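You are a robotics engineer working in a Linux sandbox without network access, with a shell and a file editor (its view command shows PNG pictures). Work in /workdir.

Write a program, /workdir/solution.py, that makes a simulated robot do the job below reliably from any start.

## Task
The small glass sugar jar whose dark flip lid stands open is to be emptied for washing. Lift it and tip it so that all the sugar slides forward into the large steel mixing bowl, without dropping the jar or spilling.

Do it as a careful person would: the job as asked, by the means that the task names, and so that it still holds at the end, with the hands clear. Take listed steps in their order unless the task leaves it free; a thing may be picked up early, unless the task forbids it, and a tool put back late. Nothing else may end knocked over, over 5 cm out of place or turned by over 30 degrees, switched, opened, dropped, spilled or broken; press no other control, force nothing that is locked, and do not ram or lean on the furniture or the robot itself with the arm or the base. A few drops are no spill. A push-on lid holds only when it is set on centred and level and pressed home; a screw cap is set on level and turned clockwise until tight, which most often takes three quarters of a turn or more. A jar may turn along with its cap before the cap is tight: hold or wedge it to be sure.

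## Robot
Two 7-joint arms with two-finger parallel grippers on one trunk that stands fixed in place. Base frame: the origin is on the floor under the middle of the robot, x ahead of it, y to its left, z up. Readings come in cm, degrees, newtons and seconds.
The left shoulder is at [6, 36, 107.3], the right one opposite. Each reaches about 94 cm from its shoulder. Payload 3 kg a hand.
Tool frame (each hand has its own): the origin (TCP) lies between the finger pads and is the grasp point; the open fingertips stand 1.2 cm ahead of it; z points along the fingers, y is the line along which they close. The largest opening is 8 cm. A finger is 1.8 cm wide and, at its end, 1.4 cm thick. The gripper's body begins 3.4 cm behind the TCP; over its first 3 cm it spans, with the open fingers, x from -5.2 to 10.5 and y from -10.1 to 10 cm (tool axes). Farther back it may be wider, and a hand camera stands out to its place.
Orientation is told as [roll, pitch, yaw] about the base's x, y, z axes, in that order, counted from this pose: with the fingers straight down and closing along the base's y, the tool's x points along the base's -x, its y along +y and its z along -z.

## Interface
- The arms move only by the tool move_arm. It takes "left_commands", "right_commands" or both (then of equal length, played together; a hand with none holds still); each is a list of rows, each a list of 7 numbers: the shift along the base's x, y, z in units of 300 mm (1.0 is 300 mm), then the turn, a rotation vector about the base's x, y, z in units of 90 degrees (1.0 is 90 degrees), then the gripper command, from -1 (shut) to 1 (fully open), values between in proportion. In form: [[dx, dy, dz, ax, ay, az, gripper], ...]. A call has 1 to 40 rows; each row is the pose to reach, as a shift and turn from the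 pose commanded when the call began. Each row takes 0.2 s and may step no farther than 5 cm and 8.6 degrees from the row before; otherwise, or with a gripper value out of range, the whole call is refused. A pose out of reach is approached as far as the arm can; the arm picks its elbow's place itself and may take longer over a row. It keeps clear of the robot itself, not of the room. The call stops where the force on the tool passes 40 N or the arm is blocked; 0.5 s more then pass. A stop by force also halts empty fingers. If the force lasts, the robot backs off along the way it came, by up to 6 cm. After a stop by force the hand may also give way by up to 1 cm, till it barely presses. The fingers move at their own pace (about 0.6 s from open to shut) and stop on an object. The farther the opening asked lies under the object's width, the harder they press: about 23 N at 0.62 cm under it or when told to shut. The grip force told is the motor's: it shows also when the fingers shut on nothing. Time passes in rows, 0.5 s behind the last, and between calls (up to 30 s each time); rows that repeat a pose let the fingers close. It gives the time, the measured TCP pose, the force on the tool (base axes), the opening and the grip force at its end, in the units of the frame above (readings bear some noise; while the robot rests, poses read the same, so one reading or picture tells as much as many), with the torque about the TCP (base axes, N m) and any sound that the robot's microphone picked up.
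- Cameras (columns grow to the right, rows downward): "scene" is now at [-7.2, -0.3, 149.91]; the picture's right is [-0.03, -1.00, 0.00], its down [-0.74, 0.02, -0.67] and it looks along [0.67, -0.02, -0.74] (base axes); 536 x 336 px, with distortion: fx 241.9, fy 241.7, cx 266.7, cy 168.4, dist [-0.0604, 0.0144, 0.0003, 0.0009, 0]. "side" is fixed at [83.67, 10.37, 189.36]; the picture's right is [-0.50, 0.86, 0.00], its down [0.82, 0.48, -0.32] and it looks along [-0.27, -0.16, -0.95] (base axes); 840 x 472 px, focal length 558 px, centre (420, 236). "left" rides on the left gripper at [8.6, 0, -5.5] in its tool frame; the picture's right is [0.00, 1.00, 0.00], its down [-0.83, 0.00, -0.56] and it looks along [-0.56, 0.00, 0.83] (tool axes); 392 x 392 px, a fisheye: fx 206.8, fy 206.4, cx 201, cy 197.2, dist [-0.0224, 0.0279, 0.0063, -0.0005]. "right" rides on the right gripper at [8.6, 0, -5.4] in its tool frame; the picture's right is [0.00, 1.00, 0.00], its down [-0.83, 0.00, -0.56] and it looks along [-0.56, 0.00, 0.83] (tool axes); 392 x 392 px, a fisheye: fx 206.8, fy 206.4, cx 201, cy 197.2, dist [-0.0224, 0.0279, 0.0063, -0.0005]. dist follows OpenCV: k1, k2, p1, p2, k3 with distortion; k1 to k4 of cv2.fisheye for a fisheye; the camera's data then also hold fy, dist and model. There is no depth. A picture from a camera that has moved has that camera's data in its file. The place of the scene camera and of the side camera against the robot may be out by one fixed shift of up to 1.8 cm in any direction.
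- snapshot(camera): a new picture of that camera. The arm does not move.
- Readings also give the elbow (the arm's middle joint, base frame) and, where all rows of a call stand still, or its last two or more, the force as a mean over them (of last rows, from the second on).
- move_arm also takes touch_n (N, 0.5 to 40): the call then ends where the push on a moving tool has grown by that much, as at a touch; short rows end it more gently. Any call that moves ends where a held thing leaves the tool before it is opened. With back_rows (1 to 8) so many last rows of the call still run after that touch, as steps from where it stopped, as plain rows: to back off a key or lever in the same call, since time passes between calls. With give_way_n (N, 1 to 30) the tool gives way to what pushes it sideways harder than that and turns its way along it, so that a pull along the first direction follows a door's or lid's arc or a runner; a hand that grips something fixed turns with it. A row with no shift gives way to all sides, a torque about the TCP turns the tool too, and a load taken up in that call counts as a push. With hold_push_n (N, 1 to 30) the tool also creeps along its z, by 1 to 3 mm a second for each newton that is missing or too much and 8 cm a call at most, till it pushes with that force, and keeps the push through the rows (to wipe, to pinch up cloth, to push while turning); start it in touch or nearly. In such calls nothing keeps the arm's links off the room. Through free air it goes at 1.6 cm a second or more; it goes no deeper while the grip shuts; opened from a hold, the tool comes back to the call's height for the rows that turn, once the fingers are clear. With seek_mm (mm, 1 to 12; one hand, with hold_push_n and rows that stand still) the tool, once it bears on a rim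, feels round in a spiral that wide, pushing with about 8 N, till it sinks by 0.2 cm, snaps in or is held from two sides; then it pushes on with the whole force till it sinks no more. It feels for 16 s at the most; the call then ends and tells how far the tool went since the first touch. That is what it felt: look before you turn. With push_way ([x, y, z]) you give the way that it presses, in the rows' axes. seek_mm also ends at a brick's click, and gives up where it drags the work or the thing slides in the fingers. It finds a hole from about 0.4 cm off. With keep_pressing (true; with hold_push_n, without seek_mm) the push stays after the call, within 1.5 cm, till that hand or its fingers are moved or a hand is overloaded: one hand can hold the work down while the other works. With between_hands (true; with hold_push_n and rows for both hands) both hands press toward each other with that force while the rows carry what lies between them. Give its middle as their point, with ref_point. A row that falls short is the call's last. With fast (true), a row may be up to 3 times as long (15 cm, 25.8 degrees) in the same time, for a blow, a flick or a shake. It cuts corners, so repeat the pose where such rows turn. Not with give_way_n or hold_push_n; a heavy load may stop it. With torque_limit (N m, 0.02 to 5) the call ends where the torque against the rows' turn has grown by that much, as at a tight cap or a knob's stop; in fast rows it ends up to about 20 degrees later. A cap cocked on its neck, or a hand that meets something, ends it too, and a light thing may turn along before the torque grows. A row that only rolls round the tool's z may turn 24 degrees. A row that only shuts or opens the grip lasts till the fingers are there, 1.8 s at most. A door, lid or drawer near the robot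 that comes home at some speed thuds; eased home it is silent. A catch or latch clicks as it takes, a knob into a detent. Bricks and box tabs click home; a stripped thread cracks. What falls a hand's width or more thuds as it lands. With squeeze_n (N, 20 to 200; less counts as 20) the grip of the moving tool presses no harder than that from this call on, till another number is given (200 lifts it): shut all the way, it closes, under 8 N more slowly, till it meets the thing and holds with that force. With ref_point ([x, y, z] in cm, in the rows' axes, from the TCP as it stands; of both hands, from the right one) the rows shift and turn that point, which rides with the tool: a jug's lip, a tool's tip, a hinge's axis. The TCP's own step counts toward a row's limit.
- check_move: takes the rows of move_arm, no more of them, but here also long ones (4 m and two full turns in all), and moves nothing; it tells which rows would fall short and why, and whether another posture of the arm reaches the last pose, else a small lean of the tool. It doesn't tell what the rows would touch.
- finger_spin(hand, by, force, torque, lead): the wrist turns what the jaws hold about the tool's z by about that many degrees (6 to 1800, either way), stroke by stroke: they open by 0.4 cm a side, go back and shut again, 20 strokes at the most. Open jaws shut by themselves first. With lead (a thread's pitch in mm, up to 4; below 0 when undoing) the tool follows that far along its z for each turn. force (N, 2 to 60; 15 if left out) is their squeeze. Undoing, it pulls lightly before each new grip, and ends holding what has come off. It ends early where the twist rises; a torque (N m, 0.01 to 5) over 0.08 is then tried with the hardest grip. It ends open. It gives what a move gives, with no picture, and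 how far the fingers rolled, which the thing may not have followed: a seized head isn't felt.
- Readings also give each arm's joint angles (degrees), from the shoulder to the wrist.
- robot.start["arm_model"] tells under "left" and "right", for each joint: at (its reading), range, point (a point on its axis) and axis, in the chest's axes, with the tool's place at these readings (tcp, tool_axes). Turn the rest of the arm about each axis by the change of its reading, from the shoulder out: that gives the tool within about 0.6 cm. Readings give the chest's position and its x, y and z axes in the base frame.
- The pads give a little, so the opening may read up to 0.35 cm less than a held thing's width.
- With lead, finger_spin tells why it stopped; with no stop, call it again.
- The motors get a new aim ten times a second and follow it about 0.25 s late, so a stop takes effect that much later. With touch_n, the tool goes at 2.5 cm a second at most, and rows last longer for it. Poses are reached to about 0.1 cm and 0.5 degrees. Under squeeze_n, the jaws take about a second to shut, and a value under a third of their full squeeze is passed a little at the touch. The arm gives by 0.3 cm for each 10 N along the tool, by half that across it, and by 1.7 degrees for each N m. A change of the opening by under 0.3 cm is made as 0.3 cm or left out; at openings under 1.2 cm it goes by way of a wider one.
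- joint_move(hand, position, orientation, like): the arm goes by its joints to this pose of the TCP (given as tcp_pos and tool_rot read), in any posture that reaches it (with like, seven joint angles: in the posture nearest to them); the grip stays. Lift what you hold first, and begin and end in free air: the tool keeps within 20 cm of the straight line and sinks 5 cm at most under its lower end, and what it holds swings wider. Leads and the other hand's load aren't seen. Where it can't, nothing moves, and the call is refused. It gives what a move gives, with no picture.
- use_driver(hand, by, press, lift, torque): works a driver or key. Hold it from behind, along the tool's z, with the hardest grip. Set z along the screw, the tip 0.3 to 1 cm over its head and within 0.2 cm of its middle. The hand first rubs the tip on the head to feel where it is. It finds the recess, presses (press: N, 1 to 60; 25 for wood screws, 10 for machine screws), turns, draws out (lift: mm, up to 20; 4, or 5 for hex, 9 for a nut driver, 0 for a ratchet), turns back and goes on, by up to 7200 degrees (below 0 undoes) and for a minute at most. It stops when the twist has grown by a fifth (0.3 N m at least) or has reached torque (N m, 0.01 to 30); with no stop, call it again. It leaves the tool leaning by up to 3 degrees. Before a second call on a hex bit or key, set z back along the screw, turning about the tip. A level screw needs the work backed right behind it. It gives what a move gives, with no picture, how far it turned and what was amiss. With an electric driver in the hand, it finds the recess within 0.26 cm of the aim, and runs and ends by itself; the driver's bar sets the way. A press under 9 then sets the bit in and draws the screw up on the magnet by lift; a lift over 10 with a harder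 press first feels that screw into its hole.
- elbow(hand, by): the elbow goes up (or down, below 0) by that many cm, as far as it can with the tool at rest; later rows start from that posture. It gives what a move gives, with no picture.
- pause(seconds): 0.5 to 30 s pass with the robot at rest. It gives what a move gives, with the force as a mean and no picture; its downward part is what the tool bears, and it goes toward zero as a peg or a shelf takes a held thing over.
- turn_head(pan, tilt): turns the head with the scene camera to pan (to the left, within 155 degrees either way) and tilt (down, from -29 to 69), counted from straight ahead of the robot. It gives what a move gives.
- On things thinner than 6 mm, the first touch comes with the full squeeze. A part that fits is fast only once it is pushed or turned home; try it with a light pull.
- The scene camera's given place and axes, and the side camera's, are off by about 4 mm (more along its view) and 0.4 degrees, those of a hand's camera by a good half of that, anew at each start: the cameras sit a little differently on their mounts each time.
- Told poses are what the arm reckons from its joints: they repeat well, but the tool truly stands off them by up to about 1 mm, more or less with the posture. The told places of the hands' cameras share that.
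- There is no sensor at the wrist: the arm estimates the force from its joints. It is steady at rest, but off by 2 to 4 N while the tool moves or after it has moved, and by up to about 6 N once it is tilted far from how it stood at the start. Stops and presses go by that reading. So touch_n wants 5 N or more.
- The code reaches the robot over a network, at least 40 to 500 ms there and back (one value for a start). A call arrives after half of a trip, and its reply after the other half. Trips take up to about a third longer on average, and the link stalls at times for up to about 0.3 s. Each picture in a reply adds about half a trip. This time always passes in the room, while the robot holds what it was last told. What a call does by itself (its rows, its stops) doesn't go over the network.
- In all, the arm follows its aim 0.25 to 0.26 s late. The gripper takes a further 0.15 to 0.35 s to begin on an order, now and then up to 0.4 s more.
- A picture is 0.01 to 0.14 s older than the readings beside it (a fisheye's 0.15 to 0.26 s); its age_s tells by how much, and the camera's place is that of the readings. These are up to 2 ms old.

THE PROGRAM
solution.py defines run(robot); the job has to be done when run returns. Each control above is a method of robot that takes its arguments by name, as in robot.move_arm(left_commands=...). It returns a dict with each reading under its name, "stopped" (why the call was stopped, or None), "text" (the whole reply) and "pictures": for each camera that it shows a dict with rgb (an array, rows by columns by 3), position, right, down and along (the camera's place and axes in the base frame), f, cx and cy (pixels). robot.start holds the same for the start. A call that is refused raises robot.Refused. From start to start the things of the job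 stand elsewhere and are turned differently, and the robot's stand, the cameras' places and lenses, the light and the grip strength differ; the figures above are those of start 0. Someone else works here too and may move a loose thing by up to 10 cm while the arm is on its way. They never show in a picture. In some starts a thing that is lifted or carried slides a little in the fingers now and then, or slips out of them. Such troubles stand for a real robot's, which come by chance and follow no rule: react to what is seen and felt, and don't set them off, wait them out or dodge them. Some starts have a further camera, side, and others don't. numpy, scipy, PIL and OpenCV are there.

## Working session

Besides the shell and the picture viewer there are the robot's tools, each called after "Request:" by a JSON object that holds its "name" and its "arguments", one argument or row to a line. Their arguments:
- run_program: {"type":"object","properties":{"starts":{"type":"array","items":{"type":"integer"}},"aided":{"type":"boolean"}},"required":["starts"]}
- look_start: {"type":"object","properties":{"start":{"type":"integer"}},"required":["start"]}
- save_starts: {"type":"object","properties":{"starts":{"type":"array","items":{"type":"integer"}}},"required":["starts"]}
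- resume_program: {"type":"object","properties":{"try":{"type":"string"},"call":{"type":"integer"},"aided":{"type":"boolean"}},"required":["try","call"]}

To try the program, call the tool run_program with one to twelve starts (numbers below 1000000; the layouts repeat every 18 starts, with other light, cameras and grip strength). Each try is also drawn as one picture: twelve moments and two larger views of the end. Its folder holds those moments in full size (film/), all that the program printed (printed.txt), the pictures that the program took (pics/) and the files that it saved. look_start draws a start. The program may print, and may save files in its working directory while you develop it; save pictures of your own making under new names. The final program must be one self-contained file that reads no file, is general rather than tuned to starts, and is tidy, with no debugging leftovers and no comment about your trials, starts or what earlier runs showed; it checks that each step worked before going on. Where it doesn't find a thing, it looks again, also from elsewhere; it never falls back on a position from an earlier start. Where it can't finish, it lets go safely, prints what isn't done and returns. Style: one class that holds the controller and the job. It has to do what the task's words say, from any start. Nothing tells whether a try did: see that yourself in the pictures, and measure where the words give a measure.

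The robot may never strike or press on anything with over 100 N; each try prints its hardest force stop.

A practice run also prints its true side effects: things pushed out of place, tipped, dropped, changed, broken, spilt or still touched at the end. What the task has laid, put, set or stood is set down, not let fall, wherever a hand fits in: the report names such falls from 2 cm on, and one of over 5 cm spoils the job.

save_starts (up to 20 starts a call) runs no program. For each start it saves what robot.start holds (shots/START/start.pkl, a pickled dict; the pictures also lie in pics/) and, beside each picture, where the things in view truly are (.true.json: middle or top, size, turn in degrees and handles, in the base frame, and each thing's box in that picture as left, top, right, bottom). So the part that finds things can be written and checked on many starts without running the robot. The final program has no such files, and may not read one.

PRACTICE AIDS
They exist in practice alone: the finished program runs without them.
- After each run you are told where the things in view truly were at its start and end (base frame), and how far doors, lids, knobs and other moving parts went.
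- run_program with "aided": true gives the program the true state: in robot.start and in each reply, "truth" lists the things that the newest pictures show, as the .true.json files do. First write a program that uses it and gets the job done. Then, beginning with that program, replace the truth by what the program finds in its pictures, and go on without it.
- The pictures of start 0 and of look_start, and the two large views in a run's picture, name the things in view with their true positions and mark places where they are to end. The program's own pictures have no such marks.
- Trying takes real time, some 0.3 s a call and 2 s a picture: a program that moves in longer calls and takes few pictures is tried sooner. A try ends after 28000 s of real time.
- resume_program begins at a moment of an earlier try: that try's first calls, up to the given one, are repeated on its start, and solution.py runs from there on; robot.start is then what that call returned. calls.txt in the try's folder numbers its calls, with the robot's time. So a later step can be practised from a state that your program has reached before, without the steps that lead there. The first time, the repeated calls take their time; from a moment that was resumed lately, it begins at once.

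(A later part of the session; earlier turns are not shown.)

```bash
cd /workdir; ls dev runs; cat runs/006_start0/log.txt | cut -c1-220 | head -150
```

```text
dev:
build.sh
clean.py
debug.py
e1.py
e2.py
e3.py
e4.py
jm.py
k1.py
k2.py
lib.py
map1.py
mont.py
p0_head.py
p1_geo.py
p2_vis.py
p3_mot.py
p4_init.py
p5_find.py
p6_plan.py
p7_job.py
rect.py
shape.py
t_far.py

runs:
002_start16
003_start1
004_start0
004_start3
005_start2
006_start0
006_start4
   fit_bowl [74.7 17.  91.7] 0.42 err [-0.3 -0.2 -0.7]
   fit_jar survey 1 [ 84.4 -17.   79.3   1. ] 0.68 err(r,s,z,yaw) [ 0.1 -0.5 -0.7 -5. ]
   fit_jar survey 1 [ 84.8 -17.8  79.3   5. ] 0.65 err(r,s,z,yaw) [ 0.4 -1.4 -0.7 -1. ]
   fit_jar survey 1 [ 87.6 -15.1  79.3   0. ] 0.56 err(r,s,z,yaw) [ 3.5  1.  -0.7 -6. ]
1 5.5 joint l travel<view_from<watch_bowl [ 68.   18.7 117. ] F [-1.6, 0.5, 0.5] o 8.0 0.1 q [15 12  1 90  0 73  0] 
2 6.7 move_ l travel<view_from<watch_bowl [ 68.1  18.8 117.1] F [-2.3, -1.8, 1.8] o 8.0 0.1 q [15 12  1 90  0 74  0] 
   fit_bowl [74.9 17.2 91.7] 0.64 err [-0.1  0.  -0.7]
4 10.3 joint l travel<view_from<watch_bowl [ 62.2  52.1 123.3] F [-0.8, -2.4, 0.6] o 8.0 0.1 q [-12   4 -10  90  19  86 -94] 
5 11.4 move_ l travel<view_from<watch_bowl [ 62.2  52.1 123.3] F [-0.8, -2.2, 0.6] o 8.0 0.1 q [-12   5 -10  90  19  86 -94] 
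   fit_bowl [74.8 16.7 91.7] 0.30 err [-0.2 -0.5 -0.7]
   fit_bowl [76.8 19.9 91.7] 0.41 err [ 1.8  2.7 -0.7]
8 15.0 joint r travel<view_from<inspect_jar [ 77.9 -18.5 111.3] F [-1.7, 0.9, 0.7] o 8.0 0.0 q [13 33  1 66 -1 76  1] 
9 16.5 move_ r travel<view_from<inspect_jar [ 79.6 -18.1 106.9] F [-1.6, 0.2, 0.6] o 8.0 0.0 q [13 38  1 65 -1 72  1] 
   fit_jar best_jar<inspect_jar 1 [ 84.4 -16.7  79.3   6. ] 0.76 err(r,s,z,yaw) [ 0.1 -0.2 -0.7  0. ]
   fit_jar best_jar<inspect_jar 1 [ 84.4 -16.7  79.3 -47. ] 0.71 err(r,s,z,yaw) [  0.1  -0.2  -0.7 -53. ]
   fit_jar best_jar<inspect_jar 1 [ 84.4 -16.7  79.3  75. ] 0.71 err(r,s,z,yaw) [ 0.1 -0.3 -0.7 69. ]
   fit_jar inspect_jar 1 [ 84.2 -16.7  79.8   3. ] 0.77 err(r,s,z,yaw) [-0.1 -0.2 -0.2 -3. ]
   fit_bowl [74.4 17.2 92.2] 0.34 err [-0.6  0.  -0.2]
   plan_turn (-1, array([ 78. , -19.7,  79.8]), np.float64(-110.2496701877256), array([14. , 28.3, -2.3, 95.8, -5.4, 31.4, 13.2])) 1.3s
12 21.1 move_ r travel<turn_jar [ 77.7 -18.6 111.8] F [-0.7, 0.0, 0.2] o 3.01 0.0 q [13 32  1 67 -1 76  1] 
13 23.0 joint r travel<turn_jar [ 75.6 -21.6 111.9] F [0.5, -0.5, 2.1] o 3.01 0.0 q [ 14  15  -2 100  -5  40  12] 
14 24.8 move_ r travel<turn_jar [ 79.7 -20.8 101.5] F [-1.1, -0.4, 1.6] o 3.01 0.2 q [14 28 -2 96 -5 31 13] 
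   fit_jar jar_stays<turn_jar 1 [ 84.3 -16.6  79.8   5. ] 0.72 err(r,s,z,yaw) [ 0.  -0.2 -0.2 -1. ]
   fit_jar jar_stays<turn_jar 2 [ 84.2 -16.7  80.    4. ] 0.74 err(r,s,z,yaw) [-0.1 -0.3 -0.  -2. ]
16 27.4 move_ r turn_jar [ 82.7 -20.7  91.2] F [-0.4, 0.0, 0.7] o 3.01 0.1 q [13 42 -2 89 -5 24 12] 
   fit_jar jar_stays<turn_jar 1 [ 84.3 -16.6  80.   10. ] 0.65 err(r,s,z,yaw) [-0.  -0.2 -0.   4. ]
18 30.3 move_ r turn_jar [ 84.4 -20.5  87.6] F [-1.3, 0.5, 1.7] o 3.01 0.0 q [12 48 -2 83 -5 23 12] 
19 32.3 move_ r set_gap<turn_jar [ 84.4 -20.5  87.6] F [-0.8, 0.8, 1.2] o 0.96 22.6 q [13 48 -2 83 -5 23 12] 
20 33.5 move_ r turn_jar [ 84.4 -20.5  88.3] F [-1.1, -0.9, -4.1] o 0.98 22.6 q [13 48 -2 83 -5 24 12] 
21 35.4 move_ r turn_jar [ 78.3 -23.5  88.4] F [-0.7, 0.0, -2.1] o 0.98 22.6 q [ 12  37  -2 103  -6  15  11] 
22 41.1 move_ r turn_jar [ 74.3 -18.6  88.4] F [1.2, 0.1, -3.0] o 0.98 22.8 q [ 43  56 -37  70  10  75 119] 
23 42.9 move_ r lower_to_counter<turn_jar [ 74.4 -18.7  87.7] F [0.8, 1.8, -0.3] o 0.98 23.0 q [ 43  57 -37  70  10  74 119] STOP stopped in row 5 (right hand): the force on the tool changed by as much as was asked; the 
24 44.9 move_ r set_gap<let_go<turn_jar [ 74.4 -18.7  87.7] F [1.0, 1.4, 1.8] o 2.98 0.0 q [ 43  57 -37  70  10  74 119] 
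25 46.7 move_ r let_go<turn_jar [ 75.2 -15.8  94. ] F [-0.5, 1.8, -0.9] o 2.98 0.0 q [ 43  57 -39  60  11  84 119] 
26 48.8 move_ r travel<view_from<inspect_jar [ 68.2 -17.8 111.9] F [0.4, 0.9, 0.8] o 2.98 0.2 q [ 55  36 -47  72   3  94 116] 
27 52.5 joint r travel<view_from<inspect_jar [ 71.4 -21.2 112. ] F [-0.9, -0.5, -0.1] o 2.98 0.0 q [14 17 -1 89  0 68  0] 
28 53.7 move_ r travel<view_from<inspect_jar [ 73.2 -20.8 107.7] F [-0.6, 0.3, 1.6] o 2.98 0.1 q [13 22 -1 89  0 64  0] 
   fit_jar best_jar<inspect_jar 1 [  77.5  -20.1   80.  -105. ] 0.70 err(r,s,z,yaw) [ 0.5 -0.2 -0.   0. ]
   fit_jar best_jar<inspect_jar 1 [ 77.6 -20.1  80.  -44. ] 0.59 err(r,s,z,yaw) [ 0.5 -0.1 -0.  61. ]
   fit_jar best_jar<inspect_jar 1 [ 77.5 -20.1  80.   54. ] 0.58 err(r,s,z,yaw) [  0.4  -0.2  -0.  159. ]
   fit_jar inspect_jar 1 [  77.8  -20.1   79.3 -106. ] 0.75 err(r,s,z,yaw) [ 0.4  0.  -0.7 -1. ]
   fit_bowl [74.8 16.7 91.7] 0.31 err [-0.2 -0.5 -0.7]
31 57.0 move_ r travel<take_handle [ 71.7 -21.1 111.2] F [-0.7, -0.5, 1.0] o 8.0 0.0 q [13 18 -1 89  0 68  0] 
32 60.0 joint r travel<take_handle [ 73.4 -35.1 111.9] F [-2.3, -1.3, 0.7] o 8.0 0.0 q [  2  24 -22  97  83  88  60] 
33 61.0 move_ r travel<take_handle [ 73.4 -35.1 111.9] F [-2.1, -1.7, 0.9] o 8.0 0.0 q [  2  23 -22  98  84  88  60] 
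   fit_jar jar_stays<take_handle 1 [  77.8  -18.6   79.3 -105. ] 0.66 err(r,s,z,yaw) [-1.1 -0.3 -0.7  0. ]
35 64.5 joint r travel<view_from<inspect_jar [ 71.2 -21.5 111.3] F [-0.6, -0.5, 0.0] o 8.0 0.1 q [13 17 -1 91  0 67  0] 
36 65.7 move_ r travel<view_from<inspect_jar [ 72.9 -21.2 106.9] F [-0.5, -0.2, -0.4] o 8.0 0.1 q [13 22 -1 91  0 63  0] 
   fit_jar best_jar<inspect_jar 1 [  77.8  -20.    79.3 -104. ] 0.74 err(r,s,z,yaw) [ 0.3  0.  -0.7  1. ]
   fit_jar best_jar<inspect_jar 1 [ 77.9 -19.9  79.3 -51. ] 0.61 err(r,s,z,yaw) [ 0.2  0.1 -0.7 54. ]
   fit_jar best_jar<inspect_jar 1 [ 77.8 -19.9  79.3  76. ] 0.58 err(r,s,z,yaw) [   0.2    0.    -0.7 -179. ]
   fit_jar inspect_jar 1 [  77.8  -20.    79.3 -104. ] 0.74 err(r,s,z,yaw) [ 0.3  0.  -0.7  1. ]
   fit_bowl [74.8 16.7 91.7] 0.31 err [-0.2 -0.5 -0.7]
39 68.6 move_ r travel<take_handle [ 71.1 -21.6 111.3] F [0.0, -0.2, 0.4] o 8.0 0.0 q [13 17 -1 91  0 67  0] 
40 71.6 joint r travel<take_handle [ 74.  -35.3 111.9] F [-2.9, -2.4, -0.6] o 8.0 0.0 q [  2  26 -21  94  83  91  60] 
41 72.6 move_ r travel<take_handle [ 74.  -35.2 111.9] F [-2.6, -2.3, -0.5] o 8.0 0.1 q [  2  26 -21  94  83  91  60] 
   fit_jar jar_stays<take_handle 1 [  77.7  -18.6   79.3 -104. ] 0.65 err(r,s,z,yaw) [-1.1 -0.4 -0.7  1. ]
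43 75.6 move_ r take_handle [ 74.5 -33.3  89.9] F [-3.0, -1.9, 0.6] o 4.5 0.1 q [  0  45 -17  94  89  87  42] 
   fit_jar jar_stays<take_handle 1 [  78.1  -18.    79.3 -106. ] 0.72 err(r,s,z,yaw) [-1.8 -0.2 -0.7 -1. ]
45 78.3 move_ r travel<view_from<inspect_jar [ 65.9 -33.7 111.2] F [-1.9, -1.8, 0.1] o 4.5 0.1 q [  4  12 -22 114  79  87  55] 
46 81.2 joint r travel<view_from<inspect_jar [ 71.2 -21.5 111.3] F [-1.0, 0.8, 0.3] o 4.5 0.0 q [13 17 -1 91  0 67  0] 
47 82.5 move_ r travel<view_from<inspect_jar [ 72.9 -21.1 106.9] F [-0.3, -1.2, 0.9] o 4.5 0.0 q [13 22 -1 91  0 63  0] 
   fit_jar best_jar<inspect_jar 1 [  77.9  -20.    79.3 -105. ] 0.72 err(r,s,z,yaw) [ 0.3  0.1 -0.7  0. ]
   fit_jar best_jar<inspect_jar 1 [ 77.9 -19.9  79.3 -54. ] 0.61 err(r,s,z,yaw) [ 0.1  0.1 -0.7 51. ]
   fit_jar best_jar<inspect_jar 1 [ 77.9 -19.9  79.3  53. ] 0.60 err(r,s,z,yaw) [  0.1   0.1  -0.7 158. ]
   fit_jar inspect_jar 1 [  77.7  -20.    79.5 -106. ] 0.73 err(r,s,z,yaw) [ 0.3 -0.  -0.5 -1. ]
   fit_bowl [74.6 16.9 91.9] 0.32 err [-0.4 -0.3 -0.5]
50 85.7 move_ r travel<take_handle [ 71.1 -21.5 111.5] F [-0.3, 0.1, 1.2] o 8.0 0.1 q [13 17 -1 91  0 67  0] 
51 88.7 joint r travel<take_handle [ 73.4 -35.1 112.1] F [-1.8, -1.3, 0.5] o 8.0 0.0 q [  3  23 -22  98  83  88  60] 
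52 89.7 move_ r travel<take_handle [ 73.4 -35.1 112.1] F [-1.8, -1.4, 0.7] o 8.0 0.2 q [  2  23 -22  98  83  88  60] 
   fit_jar jar_stays<take_handle 1 [  77.8  -18.7   79.5 -106. ] 0.69 err(r,s,z,yaw) [-0.9 -0.3 -0.5 -1. ]
54 92.8 move_ r take_handle [ 73.9 -33.2  90.1] F [-2.0, -1.3, 1.1] o 4.5 0.0 q [  1  43 -17  97  91  85  42] 
   fit_jar jar_stays<take_handle 1 [  78.2  -18.2   79.5 -106. ] 0.74 err(r,s,z,yaw) [-1.5 -0.  -0.5 -1. ]
56 95.5 move_ r travel<view_from<inspect_jar [ 65.4 -33.5 111.5] F [-2.7, -1.7, -0.3] o 4.5 0.0 q [  3   9 -20 116  80  84  55] 
57 98.4 joint r travel<view_from<inspect_jar [ 71.2 -21.4 111.5] F [-2.1, 0.2, 0.9] o 4.5 0.2 q [15 17 -3 91  1 68 -1] 
58 99.6 move_ r travel<view_from<inspect_jar [ 72.8 -21.1 107.2] F [-1.0, -0.6, 2.0] o 4.5 0.1 q [12 21  0 90  0 63  0] 
   fit_jar best_jar<inspect_jar 1 [  77.7  -20.1   79.5 -105. ] 0.73 err(r,s,z,yaw) [ 0.4 -0.1 -0.5  0. ]
   fit_jar best_jar<inspect_jar 1 [ 77.7 -20.   79.5 -55. ] 0.61 err(r,s,z,yaw) [ 0.3 -0.  -0.5 50. ]
   fit_jar best_jar<inspect_jar 1 [ 77.7 -19.9  79.5  54. ] 0.59 err(r,s,z,yaw) [  0.2  -0.1  -0.5 159. ]
   fit_jar inspect_jar 1 [  77.8  -20.    79.3 -105. ] 0.74 err(r,s,z,yaw) [ 0.3  0.1 -0.7  0. ]
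   fit_bowl [74.8 16.7 91.7] 0.32 err [-0.2 -0.5 -0.7]
61 102.4 move_ r travel<take_handle [ 71.2 -21.5 111.3] F [-0.5, 0.1, -0.9] o 8.0 0.1 q [12 17  0 91  0 67  0] 
62 105.4 joint r travel<take_handle [ 73.7 -35.2 111.9] F [-2.0, -1.5, 0.3] o 8.0 0.1 q [  2  24 -21  96  83  89  60] 
63 106.3 move_ r travel<take_handle [ 73.7 -35.2 111.9] F [-2.0, -1.5, 0.4] o 8.0 0.0 q [  2  24 -21  96  83  89  60] 
   fit_jar jar_stays<take_handle 1 [  77.7  -18.5   79.3 -104. ] 0.67 err(r,s,z,yaw) [-1.1 -0.4 -0.7  1. ]
65 109.8 joint r travel<view_from<inspect_jar [ 71.2 -21.5 111.3] F [-1.1, -1.6, 0.3] o 8.0 0.1 q [13 17 -1 91  0 67  0] 
66 111.0 move_ r travel<view_from<inspect_jar [ 72.9 -21.1 106.9] F [-0.9, -1.1, 0.9] o 8.0 0.0 q [13 22 -1 90  0 63  0] 
   fit_jar best_jar<inspect_jar 1 [  77.8  -20.    79.3 -106. ] 0.73 err(r,s,z,yaw) [ 0.3  0.1 -0.7 -1. ]
   fit_jar best_jar<inspect_jar 1 [ 77.8 -19.9  79.3 -56. ] 0.61 err(r,s,z,yaw) [ 0.2  0.  -0.7 49. ]
   fit_jar best_jar<inspect_jar 1 [ 77.9 -19.9  79.3  55. ] 0.60 err(r,s,z,yaw) [  0.2   0.1  -0.7 160. ]
   fit_jar inspect_jar 1 [  77.7  -20.    79.4 -106. ] 0.73 err(r,s,z,yaw) [ 0.3 -0.  -0.6 -1. ]
   fit_bowl [74.6 16.8 91.8] 0.31 err [-0.4 -0.4 -0.6]
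69 113.8 move_ r travel<take_handle [ 71.2 -21.6 111.4] F [-0.8, 1.2, 0.3] o 8.0 0.0 q [13 17 -1 91  0 67  0] 
70 116.8 joint r travel<take_handle [ 73.4 -35.1 112.1] F [-1.9, -1.5, 0.0] o 8.0 0.1 q [  2  23 -22  98  84  88  60] 
71 117.8 move_ r travel<take_handle [ 73.4 -35.1 112. ] F [-2.9, -1.3, 0.5] o 8.0 0.0 q [  2  23 -22  98  84  88  60] 
   fit_jar jar_stays<take_handle 1 [  77.7  -18.6   79.4 -104. ] 0.69 err(r,s,z,yaw) [-1.  -0.4 -0.6  1. ]
73 121.0 move_ r take_handle [ 74.  -33.2  90. ] F [-2.6, -3.0, 0.9] o 4.5 0.0 q [  1  44 -17  97  91  85  42] 
   fit_jar jar_stays<take_handle 1 [  78.   -18.1   79.4 -103. ] 0.73 err(r,s,z,yaw) [-1.6 -0.3 -0.6  2. ]
75 123.7 move_ r travel<view_from<inspect_jar [ 65.4 -33.6 111.4] F [-1.7, -2.0, 0.3] o 4.5 0.1 q [  3  10 -20 116  80  84  55] 
76 126.6 joint r travel<view_from<inspect_jar [ 71.2 -21.4 111.4] F [-0.3, 0.1, -1.2] o 4.5 0.0 q [13 17  0 91  0 67  0] 
77 127.9 move_ r travel<view_from<inspect_jar [ 72.8 -21.1 107.1] F [-0.7, -0.3, 0.8] o 4.5 0.0 q [12 22  0 90  0 63  0] 
   fit_jar best_jar<inspect_jar 1 [  77.8  -20.1   79.4 -105. ] 0.72 err(r,s,z,yaw) [ 0.4  0.1 -0.6  0. ]
   fit_jar best_jar<inspect_jar 1 [ 77.8 -20.   79.4 -58. ] 0.60 err(r,s,z,yaw) [ 0.3  0.  -0.6 47. ]
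   fit_jar best_jar<inspect_jar 1 [ 77.8 -20.   79.4  54. ] 0.59 err(r,s,z,yaw) [  0.3   0.   -0.6 159. ]
   fit_jar inspect_jar 1 [  77.8  -20.1   79.3 -106. ] 0.74 err(r,s,z,yaw) [ 0.4  0.1 -0.7 -1. ]
   fit_bowl [74.8 16.8 91.7] 0.31 err [-0.2 -0.4 -0.7]
80 130.6 move_ r travel<take_handle [ 71.2 -21.5 111.3] F [-0.8, 0.9, 2.8] o 8.0 0.0 q [12 17  0 91  0 67  0] 
81 133.6 joint r travel<take_handle [ 73.5 -35.1 111.9] F [-3.5, -0.7, 1.4] o 8.0 0.1 q [  2  24 -22  98  83  88  60] 
82 134.6 move_ r travel<take_handle [ 73.5 -35.1 111.9] F [-3.4, -0.7, 1.3] o 8.0 0.0 q [  2  24 -21  98  83  88  60] 
   fit_jar jar_stays<take_handle 1 [  77.8  -18.6   79.3 -105. ] 0.65 err(r,s,z,yaw) [-1.1 -0.3 -0.7  0. ]
84 138.1 joint r travel<view_from<inspect_jar [ 71.2 -21.5 111.4] F [0.3, -1.5, -0.9] o 8.0 0.1 q [14 17 -2 91  0 67 -1] 
85 139.4 move_ r travel<view_from<inspect_jar [ 73.  -21.1 106.9] F [-1.4, -0.2, 1.2] o 8.0 0.0 q [14 22 -2 90  1 63 -1] 
   fit_jar best_jar<inspect_jar 1 [  77.8  -20.    79.3 -106. ] 0.74 err(r,s,z,yaw) [ 0.3  0.  -0.7 -1. ]
   fit_jar best_jar<inspect_jar 1 [ 77.8 -19.9  79.3 -66. ] 0.61 err(r,s,z,yaw) [ 0.2  0.1 -0.7 39. ]
   fit_jar best_jar<inspect_jar 1 [ 77.8 -19.9  79.3  76. ] 0.57 err(r,s,z,yaw) [   0.2    0.1   -0.7 -179. ]
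   fit_jar inspect_jar 1 [  77.8  -20.    79.3 -105. ] 0.74 err(r,s,z,yaw) [ 0.3  0.1 -0.7  0. ]
   fit_bowl [74.8 16.8 91.7] 0.31 err [-0.2 -0.4 -0.7]
88 142.2 move_ r travel<take_handle [ 71.2 -21.6 111.3] F [0.1, 1.3, -0.9] o 8.0 0.0 q [14 17 -2 91  0 67  0] 
89 145.1 joint r travel<take_handle [ 73.8 -35.2 111.9] F [-2.9, -1.3, 1.5] o 8.0 0.1 q [  2  25 -22  96  84  89  60] 
90 146.1 move_ r travel<take_handle [ 73.8 -35.2 111.9] F [-2.7, -0.7, 1.5] o 8.0 0.0 q [  2  25 -22  96  84  89  60] 
   fit_jar jar_stays<take_handle 1 [  77.9  -18.5   79.3 -106. ] 0.66 err(r,s,z,yaw) [-1.1 -0.2 -0.7 -1. ]
92 149.2 move_ r take_handle [ 74.3 -33.3  89.9] F [-3.4, -2.7, 1.4] o 4.5 0.0 q [  1  45 -17  95  91  86  42] 
   fit_jar jar_stays<take_handle 1 [  78.2  -18.    79.3 -105. ] 0.72 err(r,s,z,yaw) [-1.7 -0.1 -0.7  0. ]
```

```bash
cd /workdir/dev; cat p0_head.py p4_init.py p1_geo.py p2_vis.py
```

```text
"""Empties the glass sugar jar into the steel mixing bowl.

Lengths are in cm and angles in degrees, in the base frame. A pose is a pair
(position, axes). The jar's place is (x, y, z, yaw): the middle of its foot and
the way its handle points. The bowl's place is the middle of its rim.
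"""
import itertools

import cv2
import numpy as np
from scipy.spatial.transform import Rotation

UP = np.array([0.0, 0.0, 1.0])

# The robot. Postures are rough joint angles from which the arm's solver starts.
TOOL_DOWN = np.diag([-1.0, 1.0, -1.0])
CAMERA_IN_TOOL = np.array([8.6, 0.0, -5.4])
CAMERA_LEAN = 34.0
JOINT_MARGIN, LEAST_ELBOW_BEND = 7.0, 36.0
HAND_DOWN = (0, 25, 0, 95, 0, 65, 0)
HAND_LEVEL = ((5, 30, -15, 110, 120, 60, 35), (-5, 30, 15, 110, -120, 60, -35),
              (35, 45, -50, 110, 150, 70, 25), (-35, 45, 50, 110, -150, 70, -25))

# The things.
COUNTER_GUESS = 80.0
SEARCH_AREA = (52.0, 104.0, -58.0, 58.0)
TRAVEL_HEIGHT = 32.0
BOWL_RADIUS, BOWL_HEIGHT = 12.8, 12.4
COLLAR_RADIUS, MOUTH_RADIUS, MOUTH_HEIGHT = 4.2, 3.65, 7.85

# The grips, in the jar's own frame.
HANDLE_POINT, HANDLE_PITCH, HANDLE_WIDTH = np.array([6.7, 0.0, 5.6]), 15.0, (0.9, 1.9)
PINCH_RADIUS, PINCH_HEIGHT, PINCH_PITCH, PINCH_WIDTH = 3.8, 7.6, 65.0, (0.4, 1.6)
FULL_TILT = 140.0

# Grey tones of the jar's model, and the least scores that count as seen.
GLASS, FULL, DARK, LID, COUNTER = 80, 135, 22, 55, 85
JAR_SEEN, BOWL_SEEN = 0.42, 0.3


class SugarJob:
    """The controller of the robot and the job that it does."""

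    class Trouble(Exception):
        """The job can't go on."""

    def __init__(self, robot):
        self.robot, self.reading = robot, robot.start
        self.arms = {hand: self.read_arm(hand) for hand in ("left", "right")}
        self.aim = {hand: self.measured(hand) for hand in self.arms}
        self.gap = {hand: 8.0 for hand in self.arms}
        self.hand, self.watcher = "right", "left"
        self.counter = COUNTER_GUESS
        self.jar = self.bowl = self.held = None
        self.wide_views, self.jar_views = [], []
        self.emptied = False
        shape = self.jar_shape()
        parts = [shape["body"], shape["collar"], *shape["mouth"], shape["lid"], *shape["handle"]]
        self.jar_points = np.vstack(parts)
        self.jar_splits = np.cumsum([len(part) for part in parts])[:-1]
        self.hand_points = np.vstack([
            self.box((-5.2, 4), np.linspace(-10.1, 10.1, 7), (-3.4, -7, -11)),
            self.box((7, 11), (-3, 3), (-3.4, -8.5)),
            *(self.ring(6.5, z, 8) for z in (-15, -20, -25, -30))])

    # ---------------------------------------------------------------- geometry

    @staticmethod
    def way(angle):
        """The level unit vector at this compass angle."""
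        return np.array([np.cos(np.radians(angle)), np.sin(np.radians(angle)), 0.0])

    @staticmethod
    def bearing(vector):
        return float(np.degrees(np.arctan2(vector[1], vector[0])))

    @staticmethod
    def wrap(angle):
        return (angle + 180.0) % 360.0 - 180.0

    @staticmethod
    def turn(vector):
        """The rotation matrix of a rotation vector in degrees."""
        return cv2.Rodrigues(np.radians(np.asarray(vector, float)))[0]

    @staticmethod
    def twist(to, start):
        """The rotation vector, in degrees, between two sets of axes."""
        return Rotation.from_matrix(to @ start.T).as_rotvec(degrees=True)

    @staticmethod
    def ring(radius, height, count=28):
        angles = np.linspace(0, 2 * np.pi, count, endpoint=False)
        return np.c_[radius * np.cos(angles), radius * np.sin(angles), np.full(count, height)]

    @staticmethod
    def box(xs, ys, zs):
        return np.array([(x, y, z) for x in xs for y in ys for z in zs], float)

    def axes(self, heading, pitch, camera_up=False):
        """Tool axes with the fingers pointing to heading, pitch below the level."""
        z = self.way(heading) * np.cos(np.radians(pitch)) - UP * np.sin(np.radians(pitch))
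        y = self.way(heading + (-90 if camera_up else 90))
        return np.column_stack([np.cross(y, z), y, z])

    def jar_pose(self, place):
        return np.array(place[:3], float), self.turn(UP * place[3])

    def jar_shape(self):
        """The jar as convex point sets, with x toward the handle and z up."""
        lean = self.turn([0, 85, 0])
        lid = np.vstack([self.ring(4.2, 0), self.ring(4.2, 1.5), self.ring(3.35, 2.2)])
        loop = [(4.2, 7.4), (6.2, 7.6), (7.2, 7.0), (7.55, 5.5), (7.35, 3.6), (6.5, 1.5),
                (5.7, 1.1), (5.0, 1.8), (4.9, 5.3), (4.2, 7.0)]
        knots = [self.box((r - 0.25, r + 0.25), (-0.68, 0.68), (z - 0.25, z + 0.25)) for r, z in loop]
        handle = [np.vstack(pair) for pair in zip(knots, knots[1:])]
        return {
            "body": np.vstack([self.ring(4.0, 0.3), self.ring(4.2, 2.2), self.ring(3.6, 5.5)]),
            "collar": np.vstack([self.ring(COLLAR_RADIUS, 6.3), self.ring(COLLAR_RADIUS, 7.35),
                                 self.ring(3.85, MOUTH_HEIGHT)]),
            "mouth": [self.ring(MOUTH_RADIUS, MOUTH_HEIGHT), self.ring(MOUTH_RADIUS, 6.5)],
            "handle": handle + [self.box((4.0, 5.5), (-0.85, 0.85), (7.1, 9.1))],
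            "lid": lid @ lean.T + (3.78, 0, 13.0),
        }

    # ------------------------------------------------------------------ vision

    @staticmethod
    def project(camera, points):
        """Pixels of points in a camera's picture."""
        ray = np.asarray(points, float) - camera["position"]
        x, y, z = (ray @ np.asarray(camera[k]) for k in ("right", "down", "along"))
        k = camera.get("dist")
        if camera.get("model") == "fisheye":
            r = np.hypot(x, y) + 1e-9
            angle = np.arctan2(r, z)
            scale = angle * np.polyval([*k[::-1], 1], angle ** 2) / r
            u, v = x * scale, y * scale
        else:
            u, v = (np.clip(c / np.maximum(z, 1e-3), -2, 2) for c in (x, y))
            if k is not None:
                r2 = u * u + v * v
                scale = np.polyval([k[4], k[1], k[0], 1], r2)
                u, v = (u * scale + 2 * k[2] * u * v + k[3] * (r2 + 2 * u * u),
                        v * scale + 2 * k[3] * u * v + k[2] * (r2 + 2 * v * v))
        return np.stack([camera["cx"] + camera["f"] * u,
                         camera["cy"] + camera.get("fy", camera["f"]) * v], -1)

    @staticmethod
    def fill(canvas, pixels, tone):
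        hull = cv2.convexHull(np.clip(pixels, -2000, 4000).astype(np.float32))
        cv2.fillConvexPoly(canvas, np.round(hull * 16).astype(np.int32), tone, cv2.LINE_8, 4)

    def prepare(self, picture, opening=None):
        """Adds the log brightness and a mask of what the own hand doesn't hide."""
        camera = dict(picture)
        camera["position"] = np.asarray(picture["position"], float)
        camera["grey"] = np.log(picture["rgb"].astype(np.float32).mean(2) + 12)
        clear = np.ones(camera["grey"].shape, np.uint8)
        if opening is not None:
            rows, columns = np.indices(clear.shape)
            clear[np.hypot(columns - camera["cx"], rows - camera["cy"]) > 1.04 * camera["f"]] = 0
            sin, cos = np.sin(np.radians(CAMERA_LEAN)), np.cos(np.radians(CAMERA_LEAN))
            own = dict(camera, position=CAMERA_IN_TOOL, right=(0, 1, 0),
                       down=(-cos, 0, -sin), along=(-sin, 0, cos))
            for y in range(-12, 12):
                self.fill(clear, self.project(own, self.box((-9, 2.8), (y, y + 1), (-3.4, -6))), 0)
            for side in (-1, 1):
                tip, knuckle, root = (
                    self.box((-1.1, 1.1), side * (opening / 2 + np.array(span)), (z,))
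                    for span, z in (((-0.15, 1.5), 1.35), ((-0.15, 1.7), -1.2), ((0.6, 3.2), -3.4)))
                self.fill(clear, self.project(own, np.vstack([tip, knuckle])), 0)
                self.fill(clear, self.project(own, np.vstack([knuckle, root])), 0)
        camera["clear"] = clear
        return camera

    def sample(self, camera, layer, points):
        """Values of one layer of a picture at a 2-D array of points."""
        pixels = self.project(camera, points).astype(np.float32)
        border = cv2.BORDER_CONSTANT if layer == "clear" else cv2.BORDER_REPLICATE
        return cv2.remap(camera[layer], pixels[..., 0], pixels[..., 1], cv2.INTER_LINEAR,
                         borderMode=border)

    @staticmethod
    def grid(area, height, cell):
        """Points of a level plane; rows run along x and columns along y."""
        xs, ys = np.arange(area[0], area[1], cell), np.arange(area[2], area[3], cell)
        return np.stack(np.broadcast_arrays(xs[:, None], ys[None, :], float(height)), -1)

    @staticmethod
    def slopes(grey, blur, floor=None):
        """The brightness gradient; with a floor, strong edges all count as one."""
        grey = cv2.GaussianBlur(grey, (0, 0), blur)
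        slope = np.dstack([cv2.Sobel(grey, cv2.CV_32F, 1, 0, scale=blur / 8),
                           cv2.Sobel(grey, cv2.CV_32F, 0, 1, scale=blur / 8)])
        if floor:
            slope /= np.sqrt((slope * slope).sum(2, keepdims=True) + floor ** 2)
        return slope

    def draw_jar(self, pose, eye, to_pixels, size, content):
        """A flat-shaded picture of the jar as seen from eye."""
        position, axes = pose
        canvas = np.full(size, COUNTER, np.uint8)
        pixels = to_pixels(self.jar_points @ axes.T + position).astype(np.float32)
        body, collar, top, neck, lid, *handle = np.split(pixels, self.jar_splits)
        layers = [(body, content), (collar, DARK)]
        area, opening = cv2.intersectConvexConvex(cv2.convexHull(top), cv2.convexHull(neck))
        if area > 0:
            layers.append((opening, content))
        bars = [(bar, DARK) for bar in handle]
        from_behind = ((eye - position) @ axes)[0] > COLLAR_RADIUS
        for outline, tone in (layers + bars if from_behind else bars + layers) + [(lid, LID)]:
            self.fill(canvas, outline, tone)
        return canvas

    def jar_edges(self, pose, eye, to_pixels, size, blur):
        canvas = self.draw_jar(pose, eye, to_pixels, size, GLASS if self.emptied else FULL)
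        return self.slopes(np.log(canvas.astype(np.float32) + 12), blur)

    def jar_scores(self, camera, area, cell=0.35, yaws=20):
        """How well the jar's edges match, for each yaw and each place in the area."""
        height, margin = self.counter + 7, 90
        eye = camera["position"]
        plane = self.grid(np.array(area) + np.array([-1, 1, -1, 1]) * margin * cell, height, cell)
        field = self.slopes(self.sample(camera, "grey", plane), 1.0, 0.06)
        field *= cv2.erode(self.sample(camera, "clear", plane), np.ones((5, 5)))[..., None]
        scores = np.zeros((yaws, plane.shape[0] - 2 * margin, plane.shape[1] - 2 * margin), np.float32)
        tile = int(np.linalg.norm(plane.mean((0, 1)) - eye) / 5 / cell)

        def on_plane(points):
            drop = np.maximum(eye[2] - points[:, 2:], 2.0)
            hits = eye[:2] + (points[:, :2] - eye[:2]) * (eye[2] - height) / drop
            return (hits - plane[0, 0, :2])[:, ::-1] / cell

        for row in range(0, scores.shape[1], tile):
            for column in range(0, scores.shape[2], tile):
                block = scores[:, row:row + tile, column:column + tile]
                half = np.array(block.shape[:0:-1]) // 2
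                middle = np.array([column, row]) + half + margin
                for k in range(yaws):
                    pose = self.jar_pose((*plane[middle[1], middle[0], :2], self.counter, 360 * k / yaws))
                    outline = on_plane(self.jar_points @ pose[1].T + pose[0])
                    low = np.maximum(outline.min(0).astype(int) - 4, middle - margin)
                    high = np.minimum(outline.max(0).astype(int) + 5, middle + margin)
                    edges = self.jar_edges(pose, eye, lambda p: on_plane(p) - low, (high - low)[::-1], 0.9)
                    first, last = low - half, high - half + block.shape[:0:-1] - 1
                    window = field[first[1]:last[1], first[0]:last[0]]
                    block[k] = cv2.matchTemplate(window, edges, cv2.TM_CCORR)
                    block[k] /= np.linalg.norm(edges, axis=2).sum() + 1e-6
        return scores, plane[margin:-margin, margin:-margin]

    def jar_candidates(self, cameras, area, count=3):
        """The likeliest places of the jar in the area, best first."""
        results = [self.jar_scores(camera, area) for camera in cameras]
        slack = np.ones((7, 7) if len(cameras) > 1 else (1, 1))
        total = sum(np.array([cv2.dilate(s, slack) + 0.2 * s for s in scores]) for scores, _ in results)
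        plane, found = results[0][1], []
        if self.bowl is not None:
            total[:, np.linalg.norm(plane[..., :2] - self.bowl[:2], axis=2) < BOWL_RADIUS] = -1
        yaws = np.arange(len(total)) * 360 / len(total)
        for _ in range(count):
            k, row, column = np.unravel_index(total.argmax(), total.shape)
            found.append(np.array([*plane[row, column, :2], self.counter, self.wrap(yaws[k])]))
            near = np.linalg.norm(plane - plane[row, column], axis=2) < 3
            total[(abs(self.wrap(yaws - yaws[k])) < 40)[:, None, None] & near] = -1
        return found

    def jar_matcher(self, camera, pose, size=200):
        """A function that scores poses of the jar near this one against a picture."""
        outline = self.project(camera, self.jar_points @ pose[1].T + pose[0])
        outline = np.clip(outline, 0, camera["grey"].shape[::-1])
        zoom = size / (1.35 * max(np.ptp(outline, axis=0).max(), 20))
        shift = size / 2 - zoom * (outline.min(0) + outline.max(0)) / 2
        warp = np.c_[np.eye(2) * zoom, shift]
        grey = cv2.warpAffine(camera["grey"], warp, (size, size), flags=cv2.INTER_CUBIC,
                              borderMode=cv2.BORDER_REPLICATE)
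        clear = cv2.erode(cv2.warpAffine(camera["clear"], warp, (size, size)), np.ones((5, 5)))
        fields = {blur: self.slopes(grey, blur, 0.06) * clear[..., None] for blur in (1.3, 3.0)}
        weight = 0.25 + 0.75 * clear

        def score(trial, blur):
            edges = self.jar_edges(trial, camera["position"],
                                   lambda p: self.project(camera, p) * zoom + shift, (size, size), blur)
            strength = cv2.magnitude(edges[..., 0].copy(), edges[..., 1].copy())
            return float(np.vdot(edges, fields[blur]) / (np.vdot(strength, weight) + 1e-6))
        return score

    @staticmethod
    def climb(score, start, steps, sizes):
        """Pattern search for a local peak; steps are the directions to try."""
        best = np.array(start, float)
        top = score(best)
        for size in sizes:
            for _ in range(12):
                before = top
                for step in steps:
                    for sign in (size, -size):
                        trial = best + sign * np.asarray(step)
                        value = score(trial)
                        if value > top:
                            best, top = trial, value
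                            break
                if top - before < 1e-4:
                    break
        return best, top

    def fit_jar(self, cameras, place, free_height=False):
        """The standing jar's place that matches the pictures best, and its score."""
        matchers = [self.jar_matcher(camera, self.jar_pose(place)) for camera in cameras]
        steps = [(1, 0, 0, 0), (0, 1, 0, 0), (0, 0, 0, 10), (*self.way(place[3] - 90) * 0.8, 10)]
        if free_height:
            sight = place[:3] + 8 * UP - cameras[0]["position"]
            steps += [(0, 0, 1, 0), (*sight / np.linalg.norm(sight), 0)]
        for blur, sizes in ((3.0, (0.8, 0.4)), (1.3, (0.2, 0.1))):
            place, top = self.climb(lambda p: np.mean([m(self.jar_pose(p), blur) for m in matchers]),
                                    place, steps, sizes)
        place[3] = self.wrap(place[3])
        return place, top

    def rim_score(self, camera, middle):
        """How well a thin bright circle of the bowl's size shows round this middle."""
        width = max(0.9, 2.2 * np.linalg.norm(middle - camera["position"]) / camera["f"])
        circles = middle + np.array([self.ring(BOWL_RADIUS + d * width, 0, 120) for d in (-1, 0, 1)])
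        inner, rim, outer = self.sample(camera, "grey", circles)
        seen = self.sample(camera, "clear", circles).min(0)
        ridge = np.tanh((rim - outer) / 0.3) + 0.6 * np.tanh((rim - inner) / 0.3)
        return float((ridge * seen).sum() / max(seen.sum(), 80) / 1.6)

    def fit_bowl(self, cameras, area, free_height=False, cell=0.4):
        """The middle of the bowl's rim within the area, and its score."""
        reach = int((BOWL_RADIUS + 2) / cell)
        plane = self.grid(np.array(area) + np.array([-1, 1, -1, 1]) * reach * cell,
                          self.counter + BOWL_HEIGHT, cell)
        rows, columns = np.mgrid[-reach:reach + 1, -reach:reach + 1] * cell
        radius = np.hypot(rows, columns) + 1e-6
        bands = (np.exp(-2 * (radius - BOWL_RADIUS - 0.5) ** 2)
                 - 0.5 * np.exp(-2 * (radius - BOWL_RADIUS + 0.8) ** 2))
        kernel = (np.dstack([columns, rows]) * (-bands / radius)[..., None]).astype(np.float32)
        total = 0
        for camera in cameras:
            field = self.slopes(self.sample(camera, "grey", plane), 1.0, 0.06)
            field *= self.sample(camera, "clear", plane)[..., None]
            votes = cv2.matchTemplate(field, kernel, cv2.TM_CCORR)
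            total = total + cv2.dilate(votes, np.ones((3, 3))) + 0.2 * votes
        row, column = np.unravel_index(total.argmax(), total.shape)
        return self.climb(lambda middle: np.mean([self.rim_score(c, middle) for c in cameras]),
                          plane[row + reach, column + reach], np.eye(3)[:3 if free_height else 2],
                          (0.8, 0.4, 0.15))
```

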